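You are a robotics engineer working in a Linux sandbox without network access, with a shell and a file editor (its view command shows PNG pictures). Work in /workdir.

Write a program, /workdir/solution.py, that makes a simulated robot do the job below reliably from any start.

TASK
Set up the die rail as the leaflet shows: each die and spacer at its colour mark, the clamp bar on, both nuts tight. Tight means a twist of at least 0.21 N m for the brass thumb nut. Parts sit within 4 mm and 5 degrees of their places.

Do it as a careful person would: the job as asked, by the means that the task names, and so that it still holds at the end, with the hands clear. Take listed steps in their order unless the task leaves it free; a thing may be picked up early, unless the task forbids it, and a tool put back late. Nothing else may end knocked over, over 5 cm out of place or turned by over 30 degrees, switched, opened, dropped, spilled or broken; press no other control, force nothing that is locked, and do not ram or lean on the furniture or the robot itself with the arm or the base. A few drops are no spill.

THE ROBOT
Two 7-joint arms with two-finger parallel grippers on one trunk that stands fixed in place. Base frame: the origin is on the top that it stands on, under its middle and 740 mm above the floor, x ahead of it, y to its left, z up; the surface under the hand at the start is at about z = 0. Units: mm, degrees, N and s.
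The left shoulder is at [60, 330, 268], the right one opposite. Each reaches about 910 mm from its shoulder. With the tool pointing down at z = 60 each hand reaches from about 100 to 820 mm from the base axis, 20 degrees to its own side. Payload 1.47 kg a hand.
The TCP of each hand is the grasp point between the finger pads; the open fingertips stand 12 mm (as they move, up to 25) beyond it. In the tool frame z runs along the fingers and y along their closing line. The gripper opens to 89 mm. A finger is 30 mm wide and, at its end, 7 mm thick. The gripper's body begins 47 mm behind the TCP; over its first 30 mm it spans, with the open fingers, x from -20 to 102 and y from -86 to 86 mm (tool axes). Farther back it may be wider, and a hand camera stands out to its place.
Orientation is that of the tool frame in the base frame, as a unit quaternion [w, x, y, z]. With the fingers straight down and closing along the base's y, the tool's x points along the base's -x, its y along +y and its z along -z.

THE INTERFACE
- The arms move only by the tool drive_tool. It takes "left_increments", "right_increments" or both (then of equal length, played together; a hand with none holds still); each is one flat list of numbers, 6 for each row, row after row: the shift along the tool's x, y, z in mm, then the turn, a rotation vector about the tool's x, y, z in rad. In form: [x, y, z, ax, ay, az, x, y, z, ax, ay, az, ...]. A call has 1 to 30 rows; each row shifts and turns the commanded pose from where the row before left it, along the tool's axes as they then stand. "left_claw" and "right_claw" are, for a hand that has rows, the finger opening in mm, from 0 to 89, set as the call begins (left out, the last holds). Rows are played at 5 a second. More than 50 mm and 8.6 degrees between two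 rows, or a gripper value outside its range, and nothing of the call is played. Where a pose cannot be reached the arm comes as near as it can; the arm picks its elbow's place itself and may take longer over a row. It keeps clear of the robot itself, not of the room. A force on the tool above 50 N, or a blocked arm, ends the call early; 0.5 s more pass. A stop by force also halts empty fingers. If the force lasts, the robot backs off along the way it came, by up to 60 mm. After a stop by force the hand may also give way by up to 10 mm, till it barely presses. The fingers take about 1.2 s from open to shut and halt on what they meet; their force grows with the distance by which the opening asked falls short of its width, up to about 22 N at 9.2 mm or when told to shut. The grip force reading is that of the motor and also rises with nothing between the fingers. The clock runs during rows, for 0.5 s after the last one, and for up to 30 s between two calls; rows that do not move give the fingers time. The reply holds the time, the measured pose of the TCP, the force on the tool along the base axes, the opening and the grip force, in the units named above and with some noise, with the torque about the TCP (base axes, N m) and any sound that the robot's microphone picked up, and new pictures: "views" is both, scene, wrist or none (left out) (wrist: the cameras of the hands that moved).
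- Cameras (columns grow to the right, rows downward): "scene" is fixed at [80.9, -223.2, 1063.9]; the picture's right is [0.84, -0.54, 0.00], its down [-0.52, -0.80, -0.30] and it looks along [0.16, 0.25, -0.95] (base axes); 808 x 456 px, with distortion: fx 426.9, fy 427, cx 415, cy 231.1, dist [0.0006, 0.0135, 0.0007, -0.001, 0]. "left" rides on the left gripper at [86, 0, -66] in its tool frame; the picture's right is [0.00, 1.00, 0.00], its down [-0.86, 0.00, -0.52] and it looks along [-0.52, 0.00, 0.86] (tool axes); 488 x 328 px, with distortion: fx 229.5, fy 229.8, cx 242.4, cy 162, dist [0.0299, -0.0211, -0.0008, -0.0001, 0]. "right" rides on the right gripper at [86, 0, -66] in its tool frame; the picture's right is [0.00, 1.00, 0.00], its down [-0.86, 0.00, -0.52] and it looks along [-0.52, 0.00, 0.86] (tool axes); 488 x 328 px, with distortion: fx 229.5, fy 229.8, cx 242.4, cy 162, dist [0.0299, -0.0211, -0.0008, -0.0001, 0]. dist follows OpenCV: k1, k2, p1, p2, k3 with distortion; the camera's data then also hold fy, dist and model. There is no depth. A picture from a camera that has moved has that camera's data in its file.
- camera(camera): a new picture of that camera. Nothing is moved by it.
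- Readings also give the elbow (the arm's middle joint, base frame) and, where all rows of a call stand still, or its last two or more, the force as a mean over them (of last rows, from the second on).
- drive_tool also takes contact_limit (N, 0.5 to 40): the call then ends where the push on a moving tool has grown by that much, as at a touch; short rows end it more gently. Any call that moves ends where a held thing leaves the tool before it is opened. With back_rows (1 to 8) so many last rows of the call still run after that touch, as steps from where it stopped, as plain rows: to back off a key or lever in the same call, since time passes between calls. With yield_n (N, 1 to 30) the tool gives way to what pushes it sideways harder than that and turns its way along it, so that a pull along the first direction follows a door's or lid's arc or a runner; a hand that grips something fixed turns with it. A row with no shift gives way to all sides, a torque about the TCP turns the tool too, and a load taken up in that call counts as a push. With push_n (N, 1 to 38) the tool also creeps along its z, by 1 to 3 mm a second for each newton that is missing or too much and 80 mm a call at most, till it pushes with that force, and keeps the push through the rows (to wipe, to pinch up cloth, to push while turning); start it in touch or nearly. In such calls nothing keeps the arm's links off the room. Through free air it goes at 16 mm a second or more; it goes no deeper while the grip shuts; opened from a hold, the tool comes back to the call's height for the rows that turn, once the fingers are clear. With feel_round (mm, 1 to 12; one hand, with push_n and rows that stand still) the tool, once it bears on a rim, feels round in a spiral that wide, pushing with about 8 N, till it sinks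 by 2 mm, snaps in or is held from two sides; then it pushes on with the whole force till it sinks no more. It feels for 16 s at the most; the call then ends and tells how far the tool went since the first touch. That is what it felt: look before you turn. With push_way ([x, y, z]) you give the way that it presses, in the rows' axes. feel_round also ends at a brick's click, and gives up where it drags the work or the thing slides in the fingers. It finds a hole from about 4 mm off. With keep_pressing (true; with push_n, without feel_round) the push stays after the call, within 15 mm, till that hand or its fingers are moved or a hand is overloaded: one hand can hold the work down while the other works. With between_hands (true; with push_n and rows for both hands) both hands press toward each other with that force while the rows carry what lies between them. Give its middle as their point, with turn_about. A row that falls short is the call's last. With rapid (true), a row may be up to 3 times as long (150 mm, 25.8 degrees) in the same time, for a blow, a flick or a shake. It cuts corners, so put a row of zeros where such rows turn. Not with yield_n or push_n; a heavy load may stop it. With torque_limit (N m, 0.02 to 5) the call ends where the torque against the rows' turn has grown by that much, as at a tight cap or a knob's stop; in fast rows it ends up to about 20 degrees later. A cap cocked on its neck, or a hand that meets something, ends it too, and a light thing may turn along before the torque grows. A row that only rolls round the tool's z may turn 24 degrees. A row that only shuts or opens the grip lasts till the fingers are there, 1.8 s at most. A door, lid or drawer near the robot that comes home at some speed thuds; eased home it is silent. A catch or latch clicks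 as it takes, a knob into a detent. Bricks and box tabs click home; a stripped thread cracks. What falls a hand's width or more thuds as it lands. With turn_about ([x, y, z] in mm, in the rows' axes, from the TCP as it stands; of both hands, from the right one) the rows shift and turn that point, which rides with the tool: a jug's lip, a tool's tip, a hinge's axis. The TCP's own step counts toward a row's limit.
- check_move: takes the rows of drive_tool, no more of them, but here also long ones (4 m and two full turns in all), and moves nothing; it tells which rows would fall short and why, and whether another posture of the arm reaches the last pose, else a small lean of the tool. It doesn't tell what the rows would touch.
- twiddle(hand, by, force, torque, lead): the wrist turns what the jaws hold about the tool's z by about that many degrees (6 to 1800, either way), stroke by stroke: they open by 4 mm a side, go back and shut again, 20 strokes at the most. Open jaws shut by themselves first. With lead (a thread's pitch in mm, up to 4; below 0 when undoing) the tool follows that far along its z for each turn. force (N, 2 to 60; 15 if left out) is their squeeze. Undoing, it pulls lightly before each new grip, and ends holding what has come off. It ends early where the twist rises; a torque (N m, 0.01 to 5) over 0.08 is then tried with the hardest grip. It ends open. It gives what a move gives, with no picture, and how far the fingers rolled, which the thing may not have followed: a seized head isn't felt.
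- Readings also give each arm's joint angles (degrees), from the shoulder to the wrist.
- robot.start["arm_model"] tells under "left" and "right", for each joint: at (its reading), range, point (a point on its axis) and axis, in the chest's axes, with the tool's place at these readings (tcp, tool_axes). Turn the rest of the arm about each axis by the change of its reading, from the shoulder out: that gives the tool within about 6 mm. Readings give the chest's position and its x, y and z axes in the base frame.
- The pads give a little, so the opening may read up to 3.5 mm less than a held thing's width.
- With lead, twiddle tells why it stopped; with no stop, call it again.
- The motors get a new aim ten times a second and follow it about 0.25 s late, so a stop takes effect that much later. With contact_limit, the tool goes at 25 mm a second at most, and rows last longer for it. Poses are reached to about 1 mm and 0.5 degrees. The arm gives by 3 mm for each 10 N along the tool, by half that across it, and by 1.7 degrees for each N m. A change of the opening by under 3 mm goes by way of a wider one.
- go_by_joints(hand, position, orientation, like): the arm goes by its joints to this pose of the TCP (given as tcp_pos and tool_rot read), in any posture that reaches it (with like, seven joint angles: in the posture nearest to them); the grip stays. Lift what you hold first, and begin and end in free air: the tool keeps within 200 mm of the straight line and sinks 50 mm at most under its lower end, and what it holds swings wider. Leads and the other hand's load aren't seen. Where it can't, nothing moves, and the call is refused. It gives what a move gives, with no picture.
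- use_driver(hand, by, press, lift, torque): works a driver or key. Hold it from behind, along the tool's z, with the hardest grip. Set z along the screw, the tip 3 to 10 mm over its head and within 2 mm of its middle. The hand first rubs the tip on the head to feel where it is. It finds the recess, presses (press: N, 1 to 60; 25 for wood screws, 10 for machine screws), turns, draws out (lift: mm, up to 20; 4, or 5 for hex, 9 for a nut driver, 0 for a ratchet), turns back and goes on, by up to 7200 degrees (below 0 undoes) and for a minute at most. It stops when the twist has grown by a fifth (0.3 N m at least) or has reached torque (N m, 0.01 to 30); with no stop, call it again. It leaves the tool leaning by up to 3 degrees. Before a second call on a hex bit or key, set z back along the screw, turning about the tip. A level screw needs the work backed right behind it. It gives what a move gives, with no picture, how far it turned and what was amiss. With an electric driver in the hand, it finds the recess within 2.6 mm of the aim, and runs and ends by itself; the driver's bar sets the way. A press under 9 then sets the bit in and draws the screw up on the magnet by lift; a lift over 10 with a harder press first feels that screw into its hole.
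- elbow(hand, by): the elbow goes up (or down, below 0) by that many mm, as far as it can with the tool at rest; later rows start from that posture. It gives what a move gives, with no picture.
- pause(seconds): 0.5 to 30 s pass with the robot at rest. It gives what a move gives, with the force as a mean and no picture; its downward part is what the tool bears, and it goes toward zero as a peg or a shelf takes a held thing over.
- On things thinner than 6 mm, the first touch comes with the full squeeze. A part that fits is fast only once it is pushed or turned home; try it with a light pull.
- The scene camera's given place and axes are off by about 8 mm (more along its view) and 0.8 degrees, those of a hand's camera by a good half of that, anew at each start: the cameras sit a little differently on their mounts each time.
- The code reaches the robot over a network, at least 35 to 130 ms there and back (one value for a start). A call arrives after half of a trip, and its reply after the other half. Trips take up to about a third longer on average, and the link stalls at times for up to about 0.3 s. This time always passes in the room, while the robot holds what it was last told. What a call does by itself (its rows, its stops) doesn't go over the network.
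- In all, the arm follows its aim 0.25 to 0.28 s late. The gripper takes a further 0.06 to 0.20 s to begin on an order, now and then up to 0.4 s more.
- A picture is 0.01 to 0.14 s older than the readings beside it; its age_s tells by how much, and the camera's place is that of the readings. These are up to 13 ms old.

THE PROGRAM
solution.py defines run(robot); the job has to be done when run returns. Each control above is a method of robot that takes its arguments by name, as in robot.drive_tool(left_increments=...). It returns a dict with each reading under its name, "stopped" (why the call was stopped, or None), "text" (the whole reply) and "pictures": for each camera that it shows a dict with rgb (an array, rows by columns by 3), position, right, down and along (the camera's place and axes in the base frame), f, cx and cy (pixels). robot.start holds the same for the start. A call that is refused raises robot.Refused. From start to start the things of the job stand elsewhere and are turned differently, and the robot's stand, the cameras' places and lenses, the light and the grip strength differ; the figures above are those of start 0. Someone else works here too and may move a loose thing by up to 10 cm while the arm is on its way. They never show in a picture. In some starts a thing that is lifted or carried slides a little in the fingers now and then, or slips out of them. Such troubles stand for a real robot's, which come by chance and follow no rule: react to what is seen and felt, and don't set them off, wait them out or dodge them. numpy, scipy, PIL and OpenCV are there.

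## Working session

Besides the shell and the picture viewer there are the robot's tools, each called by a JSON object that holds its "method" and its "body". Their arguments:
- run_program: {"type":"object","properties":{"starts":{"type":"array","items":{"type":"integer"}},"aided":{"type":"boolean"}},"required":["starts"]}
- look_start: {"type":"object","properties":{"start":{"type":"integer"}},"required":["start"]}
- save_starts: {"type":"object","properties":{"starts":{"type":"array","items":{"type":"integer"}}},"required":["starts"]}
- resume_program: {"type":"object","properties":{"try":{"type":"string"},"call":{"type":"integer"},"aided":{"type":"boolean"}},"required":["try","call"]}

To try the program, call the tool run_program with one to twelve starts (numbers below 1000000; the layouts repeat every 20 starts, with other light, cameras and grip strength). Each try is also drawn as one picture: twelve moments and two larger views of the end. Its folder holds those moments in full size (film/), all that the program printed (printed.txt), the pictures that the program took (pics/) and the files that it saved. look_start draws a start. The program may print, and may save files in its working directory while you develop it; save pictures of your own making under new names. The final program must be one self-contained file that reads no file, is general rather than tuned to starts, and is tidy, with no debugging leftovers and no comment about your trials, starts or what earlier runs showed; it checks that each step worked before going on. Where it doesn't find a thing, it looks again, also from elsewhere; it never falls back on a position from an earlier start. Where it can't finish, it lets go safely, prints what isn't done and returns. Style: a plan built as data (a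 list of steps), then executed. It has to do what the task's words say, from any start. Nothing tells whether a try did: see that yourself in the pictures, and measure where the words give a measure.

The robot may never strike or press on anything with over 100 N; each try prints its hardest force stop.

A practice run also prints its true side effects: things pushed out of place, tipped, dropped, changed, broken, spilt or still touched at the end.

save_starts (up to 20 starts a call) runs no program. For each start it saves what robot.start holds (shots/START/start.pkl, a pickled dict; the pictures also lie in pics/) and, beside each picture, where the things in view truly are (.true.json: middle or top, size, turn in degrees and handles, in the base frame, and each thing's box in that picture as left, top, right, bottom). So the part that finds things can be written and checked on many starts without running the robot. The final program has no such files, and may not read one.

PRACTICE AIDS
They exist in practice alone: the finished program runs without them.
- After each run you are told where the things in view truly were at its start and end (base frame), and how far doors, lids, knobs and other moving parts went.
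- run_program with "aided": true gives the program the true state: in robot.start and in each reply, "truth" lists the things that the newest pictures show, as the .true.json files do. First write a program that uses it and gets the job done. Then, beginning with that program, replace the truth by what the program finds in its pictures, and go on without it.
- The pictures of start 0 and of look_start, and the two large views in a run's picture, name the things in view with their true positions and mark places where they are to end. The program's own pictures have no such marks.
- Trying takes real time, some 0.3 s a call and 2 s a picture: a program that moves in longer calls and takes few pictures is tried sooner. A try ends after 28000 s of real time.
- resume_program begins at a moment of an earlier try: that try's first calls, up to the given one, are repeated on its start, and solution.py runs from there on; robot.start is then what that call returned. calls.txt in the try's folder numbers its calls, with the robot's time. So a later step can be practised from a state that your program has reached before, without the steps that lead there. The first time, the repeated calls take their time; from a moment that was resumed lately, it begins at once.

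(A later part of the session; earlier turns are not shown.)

View /workdir/view/a.png

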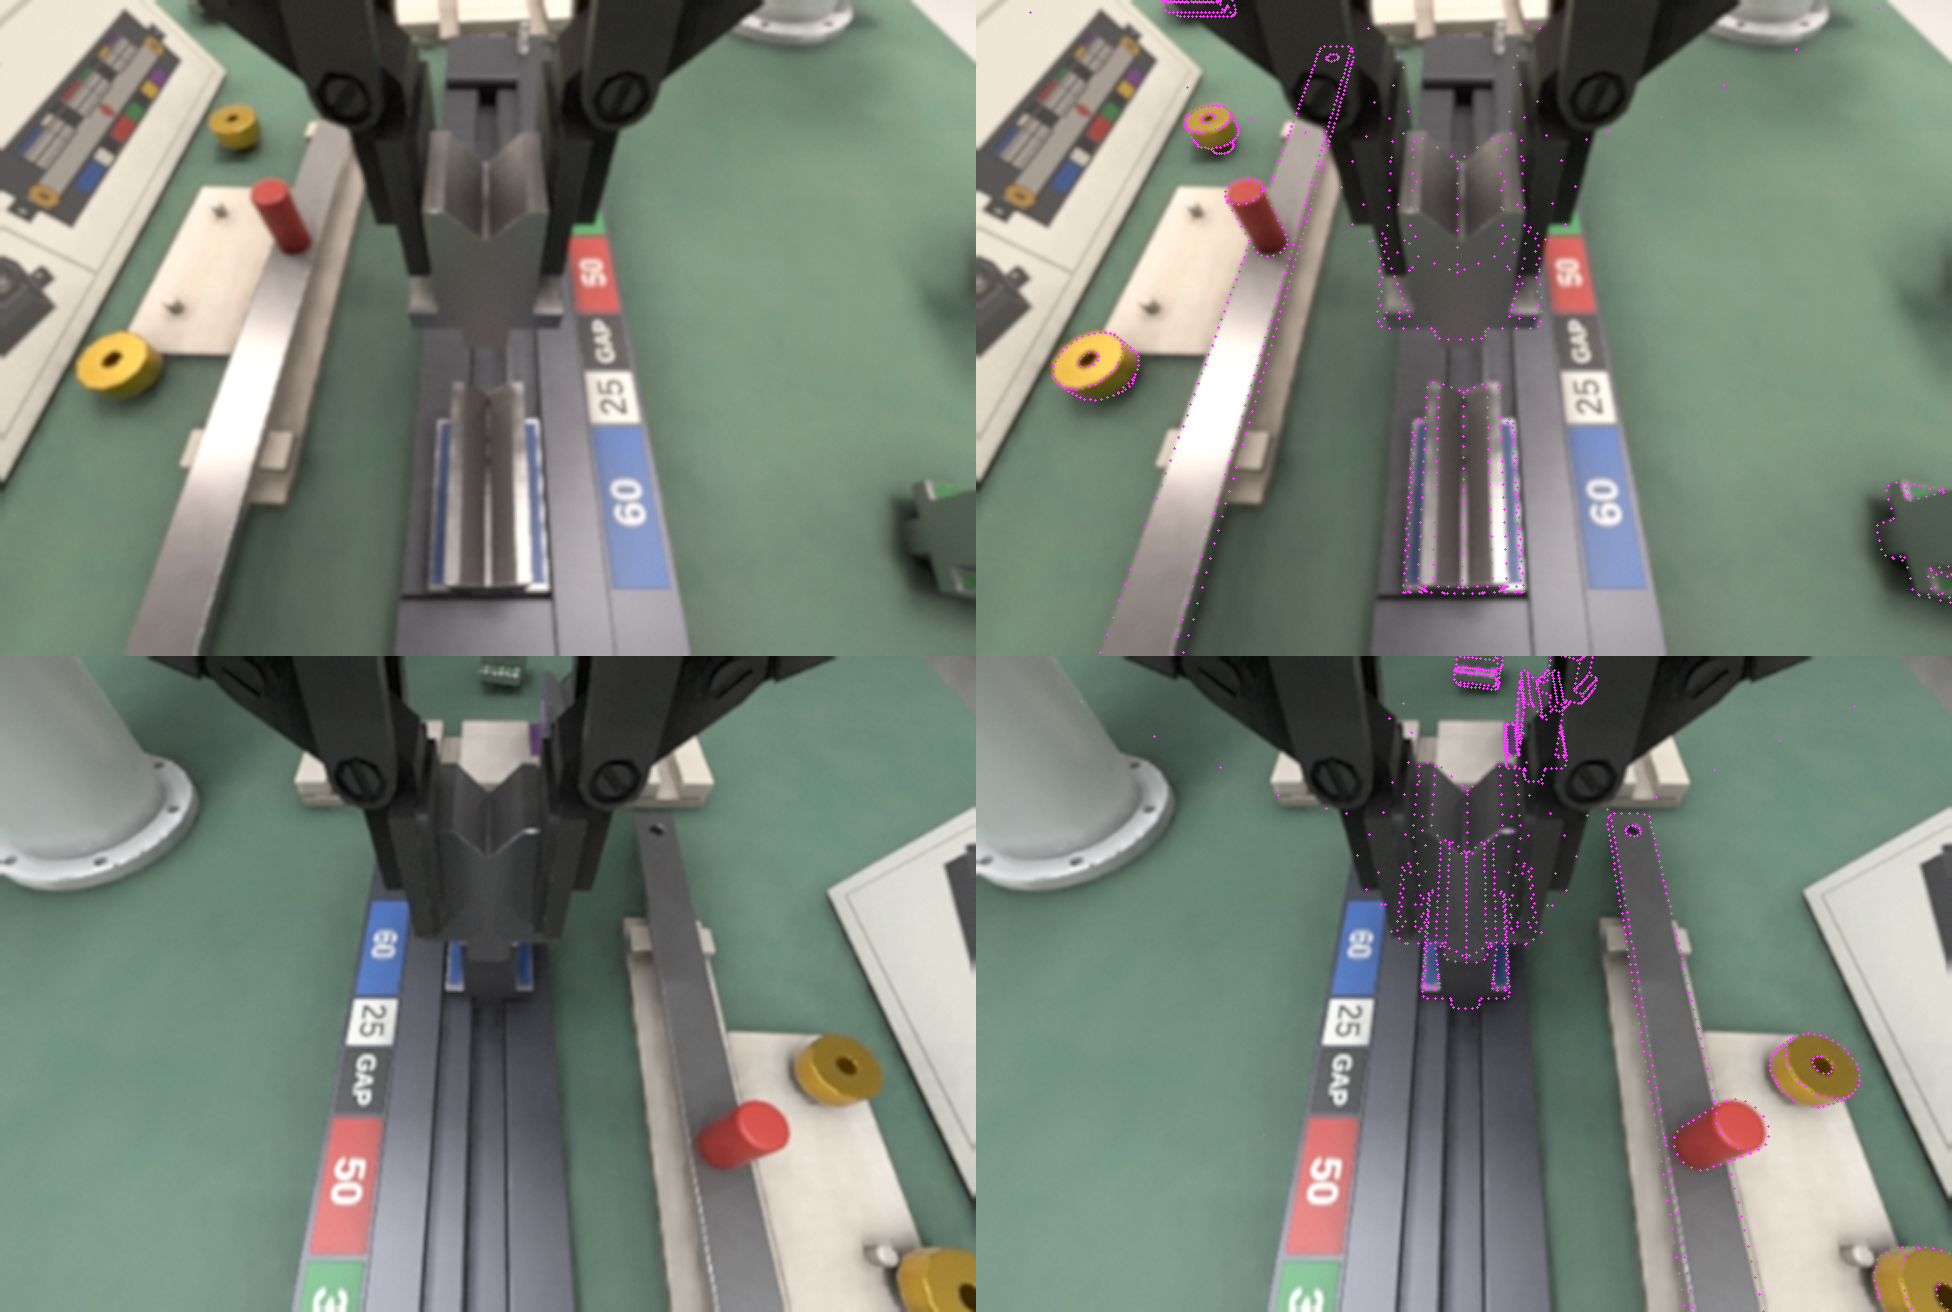

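```bash
cd /workdir && cat src/a_shapes.py src/b_arms.py
```

```text
"""Set up the die rail: seat six dies and two spacers, lay the clamp bar on, tighten both nuts.

The hand cameras are calibrated on the rail's colour marks. Every thing is then found by matching
its known shape in several pictures, and grips and paths are checked against those shapes.
Units are mm, degrees and N; a pose is a 4 x 4 matrix in the base frame.
"""
import itertools
from dataclasses import dataclass, field, replace
from functools import cached_property, lru_cache

import cv2
import numpy as np
from numpy.linalg import inv, norm
from scipy.optimize import least_squares
from scipy.spatial.transform import Rotation


class Trouble(Exception):
    """A step did not work as planned; it may be tried again."""


# ---------------------------------------------------------------- poses

X, Y, Z = np.eye(3)


def unit(vectors):
    return vectors / (norm(vectors, axis=-1, keepdims=True) + 1e-12)


def grid(*axes):
    return np.stack(np.meshgrid(*axes, indexing="ij"), -1).reshape(-1, len(axes)).astype(float)


def frame(axes=np.eye(3), origin=(0, 0, 0)):
    axes, origin = np.asarray(axes, float), np.asarray(origin, float)
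    pose = np.zeros(np.broadcast_shapes(axes.shape[:-2], origin.shape[:-1]) + (4, 4))
    pose[..., :3, :3], pose[..., :3, 3], pose[..., 3, 3] = axes, origin, 1
    return pose


def shift(*origin):
    return frame(origin=origin if len(origin) == 3 else origin[0])


def spin(vectors):
    """The rotation matrices of rotation vectors in degrees."""
    angle = np.radians(norm(vectors, axis=-1))[..., None, None]
    cross = np.cross(np.eye(3), unit(vectors)[..., None, :])
    return np.eye(3) + np.sin(angle) * cross + (1 - np.cos(angle)) * cross @ cross


def turn(axis, degrees):
    return frame(spin(np.asarray(degrees, float)[..., None] * axis))


def twist(pose):
    """The rotation vector of a pose, in degrees."""
    return np.degrees(Rotation.from_matrix(pose[..., :3, :3]).as_rotvec())


def apply(pose, points):
    return points @ np.swapaxes(pose[..., :3, :3], -1, -2) + (
        pose[..., None, :3, 3] if np.ndim(points) > 1 else pose[..., :3, 3])


def nudge(pose, steps, pivot):
    """The pose turned about a point by steps[:3] (degrees) and shifted by steps[3:]."""
    axes = spin(steps[..., :3])
    return frame(axes, pivot + steps[..., 3:] - (axes @ pivot[..., None])[..., 0]) @ pose


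def difference(start, end):
    """The steps that nudge one pose onto another, about its origin."""
    return np.r_[twist(end @ inv(start)), end[:3, 3] - start[:3, 3]]


def lean(pose):
    """The angle between a pose's z axis and the vertical, in degrees."""
    return np.degrees(np.arccos(np.clip(pose[..., 2, 2], -1, 1)))


# ---------------------------------------------------------------- shapes

DIRECTIONS = (turn(Z, 137.508 * np.arange(200)) @ turn(Y, np.degrees(np.arccos(np.linspace(-1, 1, 200)))))[:, :3, 2]


class Solid:
    """A convex outline drawn out along an axis. A thin one is a label on another solid."""

    def __init__(self, outline, low, high, material, axis=2):
        outline = np.array(outline, float)
        order = np.argsort([a for a in range(3) if a != axis] + [axis])
        self.rims = [np.c_[outline, np.full(len(outline), h)][:, order] for h in sorted((low, high))]
        self.corners = np.vstack(self.rims)
        self.low, self.high = self.corners.min(0), self.corners.max(0)
        way = np.eye(3)[axis]
        walls = unit(np.cross(np.roll(self.rims[0], -1, 0) - self.rims[0], way))
        walls *= np.sign(walls[0] @ (self.rims[0][0] - self.corners.mean(0)))
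        self.normals = np.vstack([walls, -way, way])
        self.offsets = (self.normals @ self.corners.T).max(1)
        self.material = material
        self.thin = (self.high - self.low).min() < 0.5

    def distance(self, points):
        """Below zero inside; outside, never more than the true distance."""
        gap = (self.normals @ points.T - self.offsets[:, None]).max(0)
        return np.where(gap > 0, np.maximum(gap, norm(points - points.clip(self.low, self.high), axis=1)), gap)

    def cast(self, eye, rays):
        """After how many of their lengths the rays meet the solid."""
        slope = (self.normals @ rays.T).astype(np.float32) + 1e-9
        crossing = (self.offsets - self.normals @ eye).astype(np.float32)[:, None] / slope
        enter, leave = np.where(slope < 0, crossing, 0).max(0), np.where(slope > 0, crossing, np.inf).min(0)
        return np.where((enter > 0) & (enter < leave), enter, np.inf)

    def edges(self):
        """Each edge's two ends and the normals of the faces that meet there."""
        count = len(self.rims[0])
        for i in range(count):
            yield self.rims[0][i], self.rims[1][i], self.normals[(i - 1) % count], self.normals[i]
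            for side, rim in enumerate(self.rims):
                yield rim[i], rim[(i + 1) % count], self.normals[i], self.normals[count + side]

    def patches(self, spacing):
        """Points spread over the faces, with their normals and areas."""
        for normal, offset in zip(self.normals, self.offsets):
            corners = self.corners[abs(self.corners @ normal - offset) < 1e-6]
            first = unit(corners[1] - corners[0])
            axes = np.array([first, np.cross(normal, first)])
            low, size = (corners @ axes.T).min(0), np.ptp(corners @ axes.T, axis=0)
            if size.min() > 0.5:
                counts = np.maximum(1, np.round(size / spacing)).astype(int)
                cells = low + grid(*[(np.arange(n) + 0.5) / n for n in counts]) * size
                points = cells @ axes + normal * offset
                yield points[self.distance(points) < 1e-6], normal, np.prod(size / counts)

    def cloud(self, spacing):
        """Points on the edges and faces, for collision tests."""
        edges = [np.linspace(start, end, 2 + int(norm(end - start) / spacing))[1:-1] for start, end, *_ in self.edges()]
        return np.vstack([self.corners] + edges + [points for points, *_ in self.patches(1.6 * spacing)])


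def box(x0, x1, y0, y1, z0, z1, material):
    return Solid([(x0, y0), (x1, y0), (x1, y1), (x0, y1)], z0, z1, material)


def peg(x, y, radius, z0, z1, material, sides=12):
    angles = (np.arange(sides) + 0.5) * 2 * np.pi / sides
    return Solid(np.c_[x + radius * np.cos(angles), y + radius * np.sin(angles)], z0, z1, material)


class Shape:
    """A rigid shape, the attitudes in which it rests, and the turns that leave it looking the same."""

    def __init__(self, solids, spacing, rests=(np.eye(4),), twins=1, margin=0.0):
        self.solids, self.spacing, self.margin = solids, spacing, margin
        self.thick = [solid for solid in solids if not solid.thin]
        self.corners = np.vstack([solid.corners for solid in solids])
        self.hull = box(*np.c_[self.corners.min(0), self.corners.max(0)].ravel(), "any")
        self.middle = self.hull.corners.mean(0)
        self.radius = norm(self.corners - self.middle, axis=1).max()
        self.rests = np.array([self.grounded(rest) for rest in rests])
        self.twins = turn(Z, np.arange(twins) * 360 / twins)

    def grounded(self, attitude):
        """The pose with this attitude that stands on the table, its middle over the origin."""
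        return shift(*-apply(attitude, self.middle)[:2], -apply(attitude, self.corners)[:, 2].min()) @ attitude

    def distance(self, points, cap=25.0):
        low, high = points.min(0) - cap, points.max(0) + cap
        near = [solid for solid in self.thick if (solid.low < high).all() and (solid.high > low).all()]
        return np.min([np.full(len(points), cap)] + [solid.distance(points) for solid in near], axis=0)

    def hides(self, points, eye):
        rays = points + 0.5 * unit(eye - points) - eye
        return np.min([solid.cast(eye, rays) for solid in self.thick], axis=0) < 1

    @cached_property
    def cloud(self):
        return np.vstack([solid.cloud(self.spacing) for solid in self.thick])

    @cached_property
    def skin(self):
        """Points, normals, areas and materials of the outer faces."""
        rows, materials = [], []
        for solid in self.solids:
            for points, normal, area in solid.patches(self.spacing):
                bare = np.all([other.distance(points + 0.05 * normal) > 0 for other in self.solids], axis=0)
                rows += [np.r_[point, normal, area] for point in points[bare]]
                materials += [solid.material] * int(bare.sum())
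        rows = np.array(rows)
        return rows[:, :3], rows[:, 3:6], rows[:, 6], np.array(materials)

    @cached_property
    def outline(self):
        """Points, directions, the two face normals and lengths of the pieces of real edges."""
        rows = []
        for solid in self.solids:
            for start, end, one, two in solid.edges():
                length = norm(end - start)
                if length < 0.5:
                    continue
                count = max(1, round(length / (0.7 * self.spacing)))
                points = start + np.outer((np.arange(count) + 0.5) / count, end - start)
                filled = sum(self.distance(points + 0.1 * unit(a * one + b * two)) < 0
                             for a in (-1, 1) for b in (-1, 1))
                keep = filled == 0 if solid.thin else filled % 2 == 1
                rows += [np.r_[point, (end - start) / length, one, two, length / count] for point in points[keep]]
        rows = np.array(rows)
        return rows[:, :3], rows[:, 3:6], rows[:, 6:9], rows[:, 9:12], rows[:, 12]

    def seen_edges(self, eye):
        """Which edge pieces show from an eye in the shape's frame; blunt ones only at the outline."""
        points, _, one, two, _ = self.outline
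        sharp = (one * two).sum(1) < 0.75
        rim = ((eye - points) * one).sum(1) * ((eye - points) * two).sum(1) < 0
        return (sharp | rim) & ~self.hides(points, eye)

    @cached_property
    def sights(self):
        """Which skin points and edge pieces show from each of the DIRECTIONS."""
        eyes = self.middle + DIRECTIONS * (170 + self.radius)
        return (np.array([~self.hides(self.skin[0], eye) for eye in eyes]),
                np.array([self.seen_edges(eye) for eye in eyes]))


BODY, FLANGE, TANG, SHOULDER = 12.0, 20.0, 10.0, 18.0   # a die's half widths; its flange's foot and top
DIE_TOP, SPACER_TOP = 52.0, 40.0
NUT_HEAD, NUT_TOP = 10.0, 22.0
BAR_TOP, KNOB_TOP, KNOB = 7.0, 43.0, 8.8
SEAT, WALL, STUD_TOP = 24.0, 32.0, 50.0                 # heights on the rail
STOP, STUD_X, STUD_Y, MARK_Y = 153.4, 187.0, -25.1, -52.7

ROW = [("blue", 60), ("white", 25), ("black", 30), ("red", 50),
       ("green", 35), ("black", 30), ("yellow", 30), ("purple", 40)]
MARKS = [sum(length + 0.25 for _, length in ROW[:i]) + ROW[i][1] / 2 - 150.875 for i in range(len(ROW))]


@lru_cache(None)
def die_shape(colour, length):
    """A die or, if black, a spacer: x along the rail, z up from the foot of its tang."""
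    half = length / 2
    metal = "black" if colour == "black" else "steel"
    solids = [Solid([(-5, 0), (5, 0), (6.7, 2.5), (6.7, TANG), (-6.7, TANG), (-6.7, 2.5)], -half, half, metal, 0),
              box(-half, half, -FLANGE, FLANGE, TANG, SHOULDER, metal)]
    if colour == "black":
        solids.append(box(-half, half, -BODY, BODY, SHOULDER, SPACER_TOP, metal))
    else:
        solids.append(box(-half, half, -BODY, BODY, SHOULDER, 44, metal))
        for s in (-1, 1):
            solids += [Solid([(0, 44), (s * BODY, 44), (s * BODY, DIE_TOP), (s * 8, DIE_TOP)], -half, half, metal, 0),
                       box(2 - half, half - 2, s * BODY, s * (BODY + 0.2), 26, 48, colour),
                       box(1.5 - half, half - 1.5, s * 13, s * 19.2, SHOULDER, SHOULDER + 0.2, colour)]
    side = 110.0 if colour == "black" else 103.2
    return Shape(solids, 5.0, [np.eye(4), turn(X, 33.7), turn(X, side), turn(Y, 90), turn(X, 180)], twins=2)


NUT = Shape([peg(0, 0, 7.2, 0, NUT_HEAD, "brass"), peg(0, 0, 15, NUT_HEAD, NUT_TOP, "brass"),
             peg(0, 0, 4.2, NUT_TOP, NUT_TOP + 0.1, "brass")], 3.5, turn(X, [0, 55, 90, 180]), twins=12)
BAR = Shape([box(-203, 203, -12, 12, 0, BAR_TOP, "steel"), peg(0, 0, KNOB, BAR_TOP, KNOB_TOP, "red", 16)]
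            + [peg(s * STUD_X, 0, 4.8, BAR_TOP, BAR_TOP + 0.1, "any") for s in (-1, 1)], 7.0, twins=2)
RAIL = Shape([box(-210, 210, -65.3, 30, 0, 12, "rail"), box(-210, 210, -65.3, -7.8, 12, SEAT, "rail"),
              box(-210, 210, 7.8, 30, 12, SEAT, "rail"), box(-210, 210, -40, -21.5, SEAT, WALL, "rail")]
             + [solid for s in (-1, 1) for solid in (
                 box(s * STOP, s * 210, -7.8, 7.8, 12, SEAT, "rail"),
                 box(s * STOP, s * 210, -21.5, 30, SEAT, 31, "rail"),
                 box(s * 210, s * 232, -29, -6, 0, 4, "rail"), peg(s * 221, -17.6, 5, 4, 7, "steel"),
                 peg(s * STUD_X, STUD_Y, 4, WALL, STUD_TOP, "steel"))]
             + [box(x - length / 2 + 0.8, x + length / 2 - 0.8, MARK_Y - 10.1, MARK_Y + 10.1, SEAT, SEAT + 0.2,
                    "any" if colour == "black" else colour) for (colour, length), x in zip(ROW, MARKS)], 6.0)
BLOCK = Shape([box(-36, 36, -140, 140, 0, 9, "wood")] + [box(-36, 36, low, high, 9, 20, "wood") for low, high in (
    (-140, -120), (-105, -45), (-30, 30), (45, 105), (120, 140))], 12.0, twins=2)
REST = Shape([box(-130, 130, -51, -7, 0, 6, "wood"), box(-60, 60, -7, 51, 0, 6, "wood")]
             + [box(s * 102, s * 118, -51, -7, 6, 14, "wood") for s in (-1, 1)], 10.0)
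LEAFLET = Shape([Solid([(3, 0), (0, 2), (184, 264), (187, 262)], -210, 210, "paper", 0),
                 Solid([(3, 0), (187, 262), (187, 0)], -165, 165, "any", 0)], 20.0, margin=6.0)
TRUNK = Shape([peg(0, 0, 52, 0, 60, "any"), box(-125, 55, -35, 35, 60, 105, "any"),
               Solid([(40, 105), (-25, 105), (-275, 900), (-215, 900)], -28, 28, "any", 1)]
              + [peg(60, y, radius, 0, top, "any") for y in (-330, 330) for radius, top in ((67, 15), (56, 230))]
              + [box(-60, 10, y - 25, y + 25, 0, 80, "any") for y in (-330, 330)], 20.0)
LOW_THINGS = Shape([box(-100, 900, -900, 900, 0, 72, "any")], 50.0)
TALL_THINGS = Shape([Solid([(460, 0), (650, 275), (900, 275), (900, 0)], -900, 900, "any", 1)], 50.0)


@dataclass(eq=False)
class Thing:
    name: str
    shape: Shape
    pose: np.ndarray = None     # None while its place is not known
    views: tuple = ()           # close pictures that show it at this place
    fitted: bool = False        # it has been put on the rail

    @property
    def middle(self):
        return apply(self.pose, self.shape.middle)


def clearance(things, points, radii=0.0, cap=25.0):
    """For each set of balls (the last axis but one), its distance from the things, up to the cap."""
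    flat = points.reshape(-1, 3)
    radii = np.broadcast_to(radii, points.shape[:-1]).ravel()
    result = np.full(len(flat), cap)
    x, y, z = np.ascontiguousarray(flat.T)
    for thing in things:
        reach = cap + radii.max() + thing.shape.margin
        corners = apply(thing.pose, thing.shape.hull.corners)
        (x0, y0, _), (x1, y1, z1) = corners.min(0) - reach, corners.max(0) + reach
        near = np.flatnonzero((z < z1) & (x > x0) & (x < x1) & (y > y0) & (y < y1))
        if len(near):
            gap = thing.shape.distance(apply(inv(thing.pose), flat[near]), reach) - radii[near] - thing.shape.margin
            result[near] = np.minimum(result[near], gap)
    return result.reshape(points.shape[:-1]).min(-1)
# ---------------------------------------------------------------- arms

MOUNT = frame(np.transpose([(0, 1, 0), (-0.8559, 0, -0.5172), (-0.5172, 0, 0.8559)]), (86.4, 0, -66.1))
DOWN = turn(Y, 180)
WIDE, PAD, PAD_LENGTH = 89, 15.5, 41.0
JOINT_MARGINS = np.array([8, 8, 8, 3, 8, 8, 8])
POSTURES = np.array([(0, 0, 0, 110, 0, 70, 0), (-25, 0, 35, 110, 0, 70, 0), (25, 0, -35, 110, 0, 70, 0),
                     (-45, 10, 70, 110, 0, 70, 0), (45, 10, -70, 110, 0, 70, 0)], float)


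def fingertip(opening):
    """How far the fingertips stand beyond the TCP; the fingers swing on links 55 mm long."""
    return np.sqrt(55 ** 2 - (opening / 2 - 9) ** 2) - 30


@lru_cache(None)
def gripper(opening):
    """The hand in the tool frame, at a whole number of mm of opening."""
    y, z = opening / 2, fingertip(opening)
    knee_y, knee_z = np.interp(opening, (24, WIDE), (64, 86)), np.interp(opening, (24, WIDE), (-42, -64))
    fingers, links = [], []
    for s in (-1, 1):
        fingers += [box(-PAD, PAD, s * y, s * (y + 7), z - PAD_LENGTH, z, "any"),
                    box(-9, 9, s * (y + 7), s * (y + 12.5), z - PAD_LENGTH, z - 8, "any")]
        links.append(Solid([(s * (y + 2), z - 40), (s * (y + 19), z - 40), (s * knee_y, knee_z + 5),
                            (s * knee_y, knee_z - 10), (s * 40, -100), (s * 10, -60)], -13, 13, "any", 0))
    body = [Solid([(-22, -47), (22, -47), (38, -85), (38, -150), (-38, -150), (-38, -85)], -52, 52, "any", 1),
            box(-56, -38, -16, 16, -122, -84, "any"), peg(0, 0, 52, -185, -150, "any", 8),
            Solid([(38, -100), (84, -60), (104, -66), (112, -90), (92, -112), (38, -135)], -22, 22, "any", 1)]
    shape = Shape(fingers + links + body, 16.0)
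    shape.cloud = np.vstack([solid.cloud(6.0 if solid in fingers else 16.0) for solid in shape.solids])
    return shape


def aiming(target, yaw, pitch, distance):
    """Tool poses from which the hand's camera has the target in the middle of its picture."""
    camera = turn(Z, yaw) @ turn(Y, -np.asarray(pitch)) @ DOWN @ frame(MOUNT[:3, :3])
    return shift(target) @ camera @ shift(-np.asarray(distance, float)[..., None] * Z) @ inv(MOUNT)


class Chain:
    """The joints of one arm, described at their zero readings, with balls that enclose its links."""

    def __init__(self, model, chest):
        self.limits = np.transpose(model["range"])
        self.axes, self.points = unit(np.array(model["axis"]) @ chest[:3, :3].T), apply(chest, np.array(model["point"]))
        back = self.links(-np.array(model["at"]))
        self.axes = np.einsum("jab,jb->ja", back[:, :3, :3], self.axes)
        self.points = apply(back, self.points[:, None])[:, 0]
        axes = Rotation.from_matrix(np.transpose(model["tool_axes"])).as_matrix()
        self.tip = back[-1] @ chest @ frame(axes, model["tcp"])
        shoulder, elbow, wrist, flange = self.points[[1, 3, 5, 6]]
        balls = ([(1, centre, 75) for centre in np.linspace(shoulder, self.points[2], 5)]
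                 + [(3, centre, 70) for centre in np.linspace(elbow, wrist, 6)]
                 + [(5, flange - drop * self.tip[:3, 2], 50) for drop in (50, 90, 120)])
        self.ball_links, self.ball_centres, self.radii = map(np.array, zip(*balls))

    def links(self, joints):
        axes = spin(joints[..., None] * self.axes)
        poses = frame(axes, self.points - (axes @ self.points[..., None])[..., 0])
        for i in range(1, 7):
            poses[..., i, :, :] = poses[..., i - 1, :, :] @ poses[..., i, :, :]
        return poses

    def tool(self, joints):
        return self.links(joints)[..., -1, :, :] @ self.tip

    def balls(self, joints):
        return apply(self.links(joints)[..., self.ball_links, :, :], self.ball_centres[:, None])[..., 0, :]

    def solve(self, goals, seeds, rounds=25):
        """Joint angles for each goal near its seed, and whether they reach it well inside the limits."""
        joints = np.array(np.broadcast_to(seeds, (len(goals), 7)))
        stiffness = np.array([1, 1, 0.1, 1, 1, 1, 1])
        for _ in range(rounds):
            links = self.links(joints)
            tool = links[:, -1] @ self.tip
            error = np.c_[goals[:, :3, 3] - tool[:, :3, 3], 3.5 * twist(goals @ inv(tool))]
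            if abs(error).max() < 0.05:
                break
            axes = (links[..., :3, :3] @ self.axes[..., None])[..., 0]
            levers = tool[:, None, :3, 3] - apply(links, self.points[:, None])[:, :, 0]
            rates = np.concatenate([np.radians(np.cross(axes, levers)), 3.5 * axes], -1) * stiffness[:, None]
            step = stiffness * (rates @ np.linalg.solve(rates.mT @ rates + 0.1 * np.eye(6), error[..., None]))[..., 0]
            joints += step * np.minimum(1, 25 / (abs(step).max(1, keepdims=True) + 1e-9))
        inside = ((joints > self.limits[0] + JOINT_MARGINS) & (joints < self.limits[1] - JOINT_MARGINS)).all(1)
        folded_onto_foot = (joints[:, 3] > 169) & (joints[:, 1] < -75)
        return joints, inside & ~folded_onto_foot & (norm(error, axis=1) < 1)

    def postures(self, goals):
        """Joint angles in several postures for each goal, plainest first, and which of them are valid."""
        seeds = np.tile(POSTURES, (len(goals), 1))
        goals = np.repeat(goals, len(POSTURES), 0)
        away = goals[:, :3, 3] - 200 * goals[:, :3, 2] - self.points[0]
        seeds[:, 0] += self.axes[0, 2] * np.degrees(np.arctan2(away[:, 1], away[:, 0]))
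        seeds[:, 6] = twist(inv(self.tool(seeds)) @ goals)[:, 2] * np.sign(self.axes[6] @ self.tip[:3, 2])
        joints, valid = self.solve(goals, (self.solve(goals, seeds)[0] + 180) % 360 - 180, rounds=2)
        return joints.reshape(-1, len(POSTURES), 7), valid.reshape(-1, len(POSTURES))


class Arm:
    """One arm's controls and readings."""

    def __init__(self, robot, side):
        self.robot, self.side = robot, side
        start = robot.start
        self.chain = Chain(start["arm_model"][side], frame(np.transpose(start["chest axes"]), start["chest position"]))
        self.reading = start
        self.aim = self.pose
        self.claw = WIDE
        outward = np.sign(self.chain.points[0, 1])
        self.rest_pose = shift(230, 600 * outward, 320) @ turn(Z, -130 * outward) @ DOWN
        self.rest_joints = self.chain.postures(self.rest_pose[None])[0][0, 0]
        self.mount = MOUNT
        self.load, self.hold, self.width = None, None, 0    # the held thing, its pose in the tool frame, its width

    def read(self, name):
        return np.array(self.reading[f"{self.side}_{name}"], float)

    @property
    def pose(self):
        return frame(Rotation.from_quat(self.read("tool_rot"), scalar_first=True).as_matrix(), self.read("tcp_pos"))

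    @property
    def joints(self):
        return self.read("joint angles")

    @property
    def opening(self):
        return float(self.read("grip_width"))

    def call(self, control, **arguments):
        """Run a control that may move the arm, and tell why it was stopped, if it was."""
        try:
            self.reading = getattr(self.robot, control)(**arguments)
        except self.robot.Refused as refusal:
            raise Trouble(f"{control} was refused: {refusal}") from None
        if self.load and self.opening < self.width - 6:
            raise Trouble(f"the {self.load.name} slipped out of the fingers")
        return self.reading["stopped"]

    def drive(self, rows, claw=None, **options):
        if claw is not None:
            self.claw = options[f"{self.side}_claw"] = float(np.clip(claw, 0, WIDE))
        stopped = self.call("drive_tool", **{f"{self.side}_increments": np.ravel(rows).tolist()}, **options)
        if stopped or "push_n" in options:
            self.aim = self.pose
        return stopped

    def rows(self, start, goal, step):
        """Equal rows along the straight line between two poses."""
        move = inv(start) @ goal
        angles = twist(move)
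        count = int(np.clip(np.ceil(max(norm(move[:3, 3]) / step, norm(angles) / 7)), 1, 28))
        return [np.r_[move[:3, 3] @ spin(angles * i / count), np.radians(angles)] / count for i in range(count)]

    def glide(self, goal, step=25.0, **options):
        rows = self.rows(self.aim, goal, step) + [np.zeros(6)] * 2
        self.aim = goal
        return self.drive(rows, **options)

    def move(self, goal, step=25.0, **options):
        if self.glide(goal, step, **options):
            raise Trouble(f"the {self.side} hand met something")

    def align(self, goal, within=0.4):
        """Go to a pose close by, correcting by the readings."""
        for _ in range(4):
            error = difference(self.pose, goal)
            if norm(error[3:]) < within and norm(error[:3]) < 0.6 * within:
                break
            self.aim = self.pose
            self.move(goal)
        self.aim = goal

    def swing(self, joints, goal):
        stopped = self.call("go_by_joints", hand=self.side, position=goal[:3, 3].tolist(), like=joints.tolist(),
                            orientation=Rotation.from_matrix(goal[:3, :3]).as_quat(scalar_first=True).tolist())
        self.aim = self.pose if stopped else goal
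        if stopped:
            raise Trouble(f"the arm was stopped on its way: {stopped}")

    def set_claw(self, opening):
        self.drive(np.zeros((4, 6)), claw=opening)
        for _ in range(4):
            before = self.opening
            self.drive(np.zeros((2, 6)))
            if abs(self.opening - before) < 0.4:
                break

    def picture(self):
        self.drive(np.zeros((1, 6)), views="wrist")
        return self.reading["pictures"][self.side]

    def cloud(self):
        """Points on the hand and on what it holds, in the tool frame."""
        hand = gripper(round(max(self.opening, 12))).cloud
        return np.vstack([hand, apply(self.hold, self.load.shape.cloud)]) if self.load else hand
```

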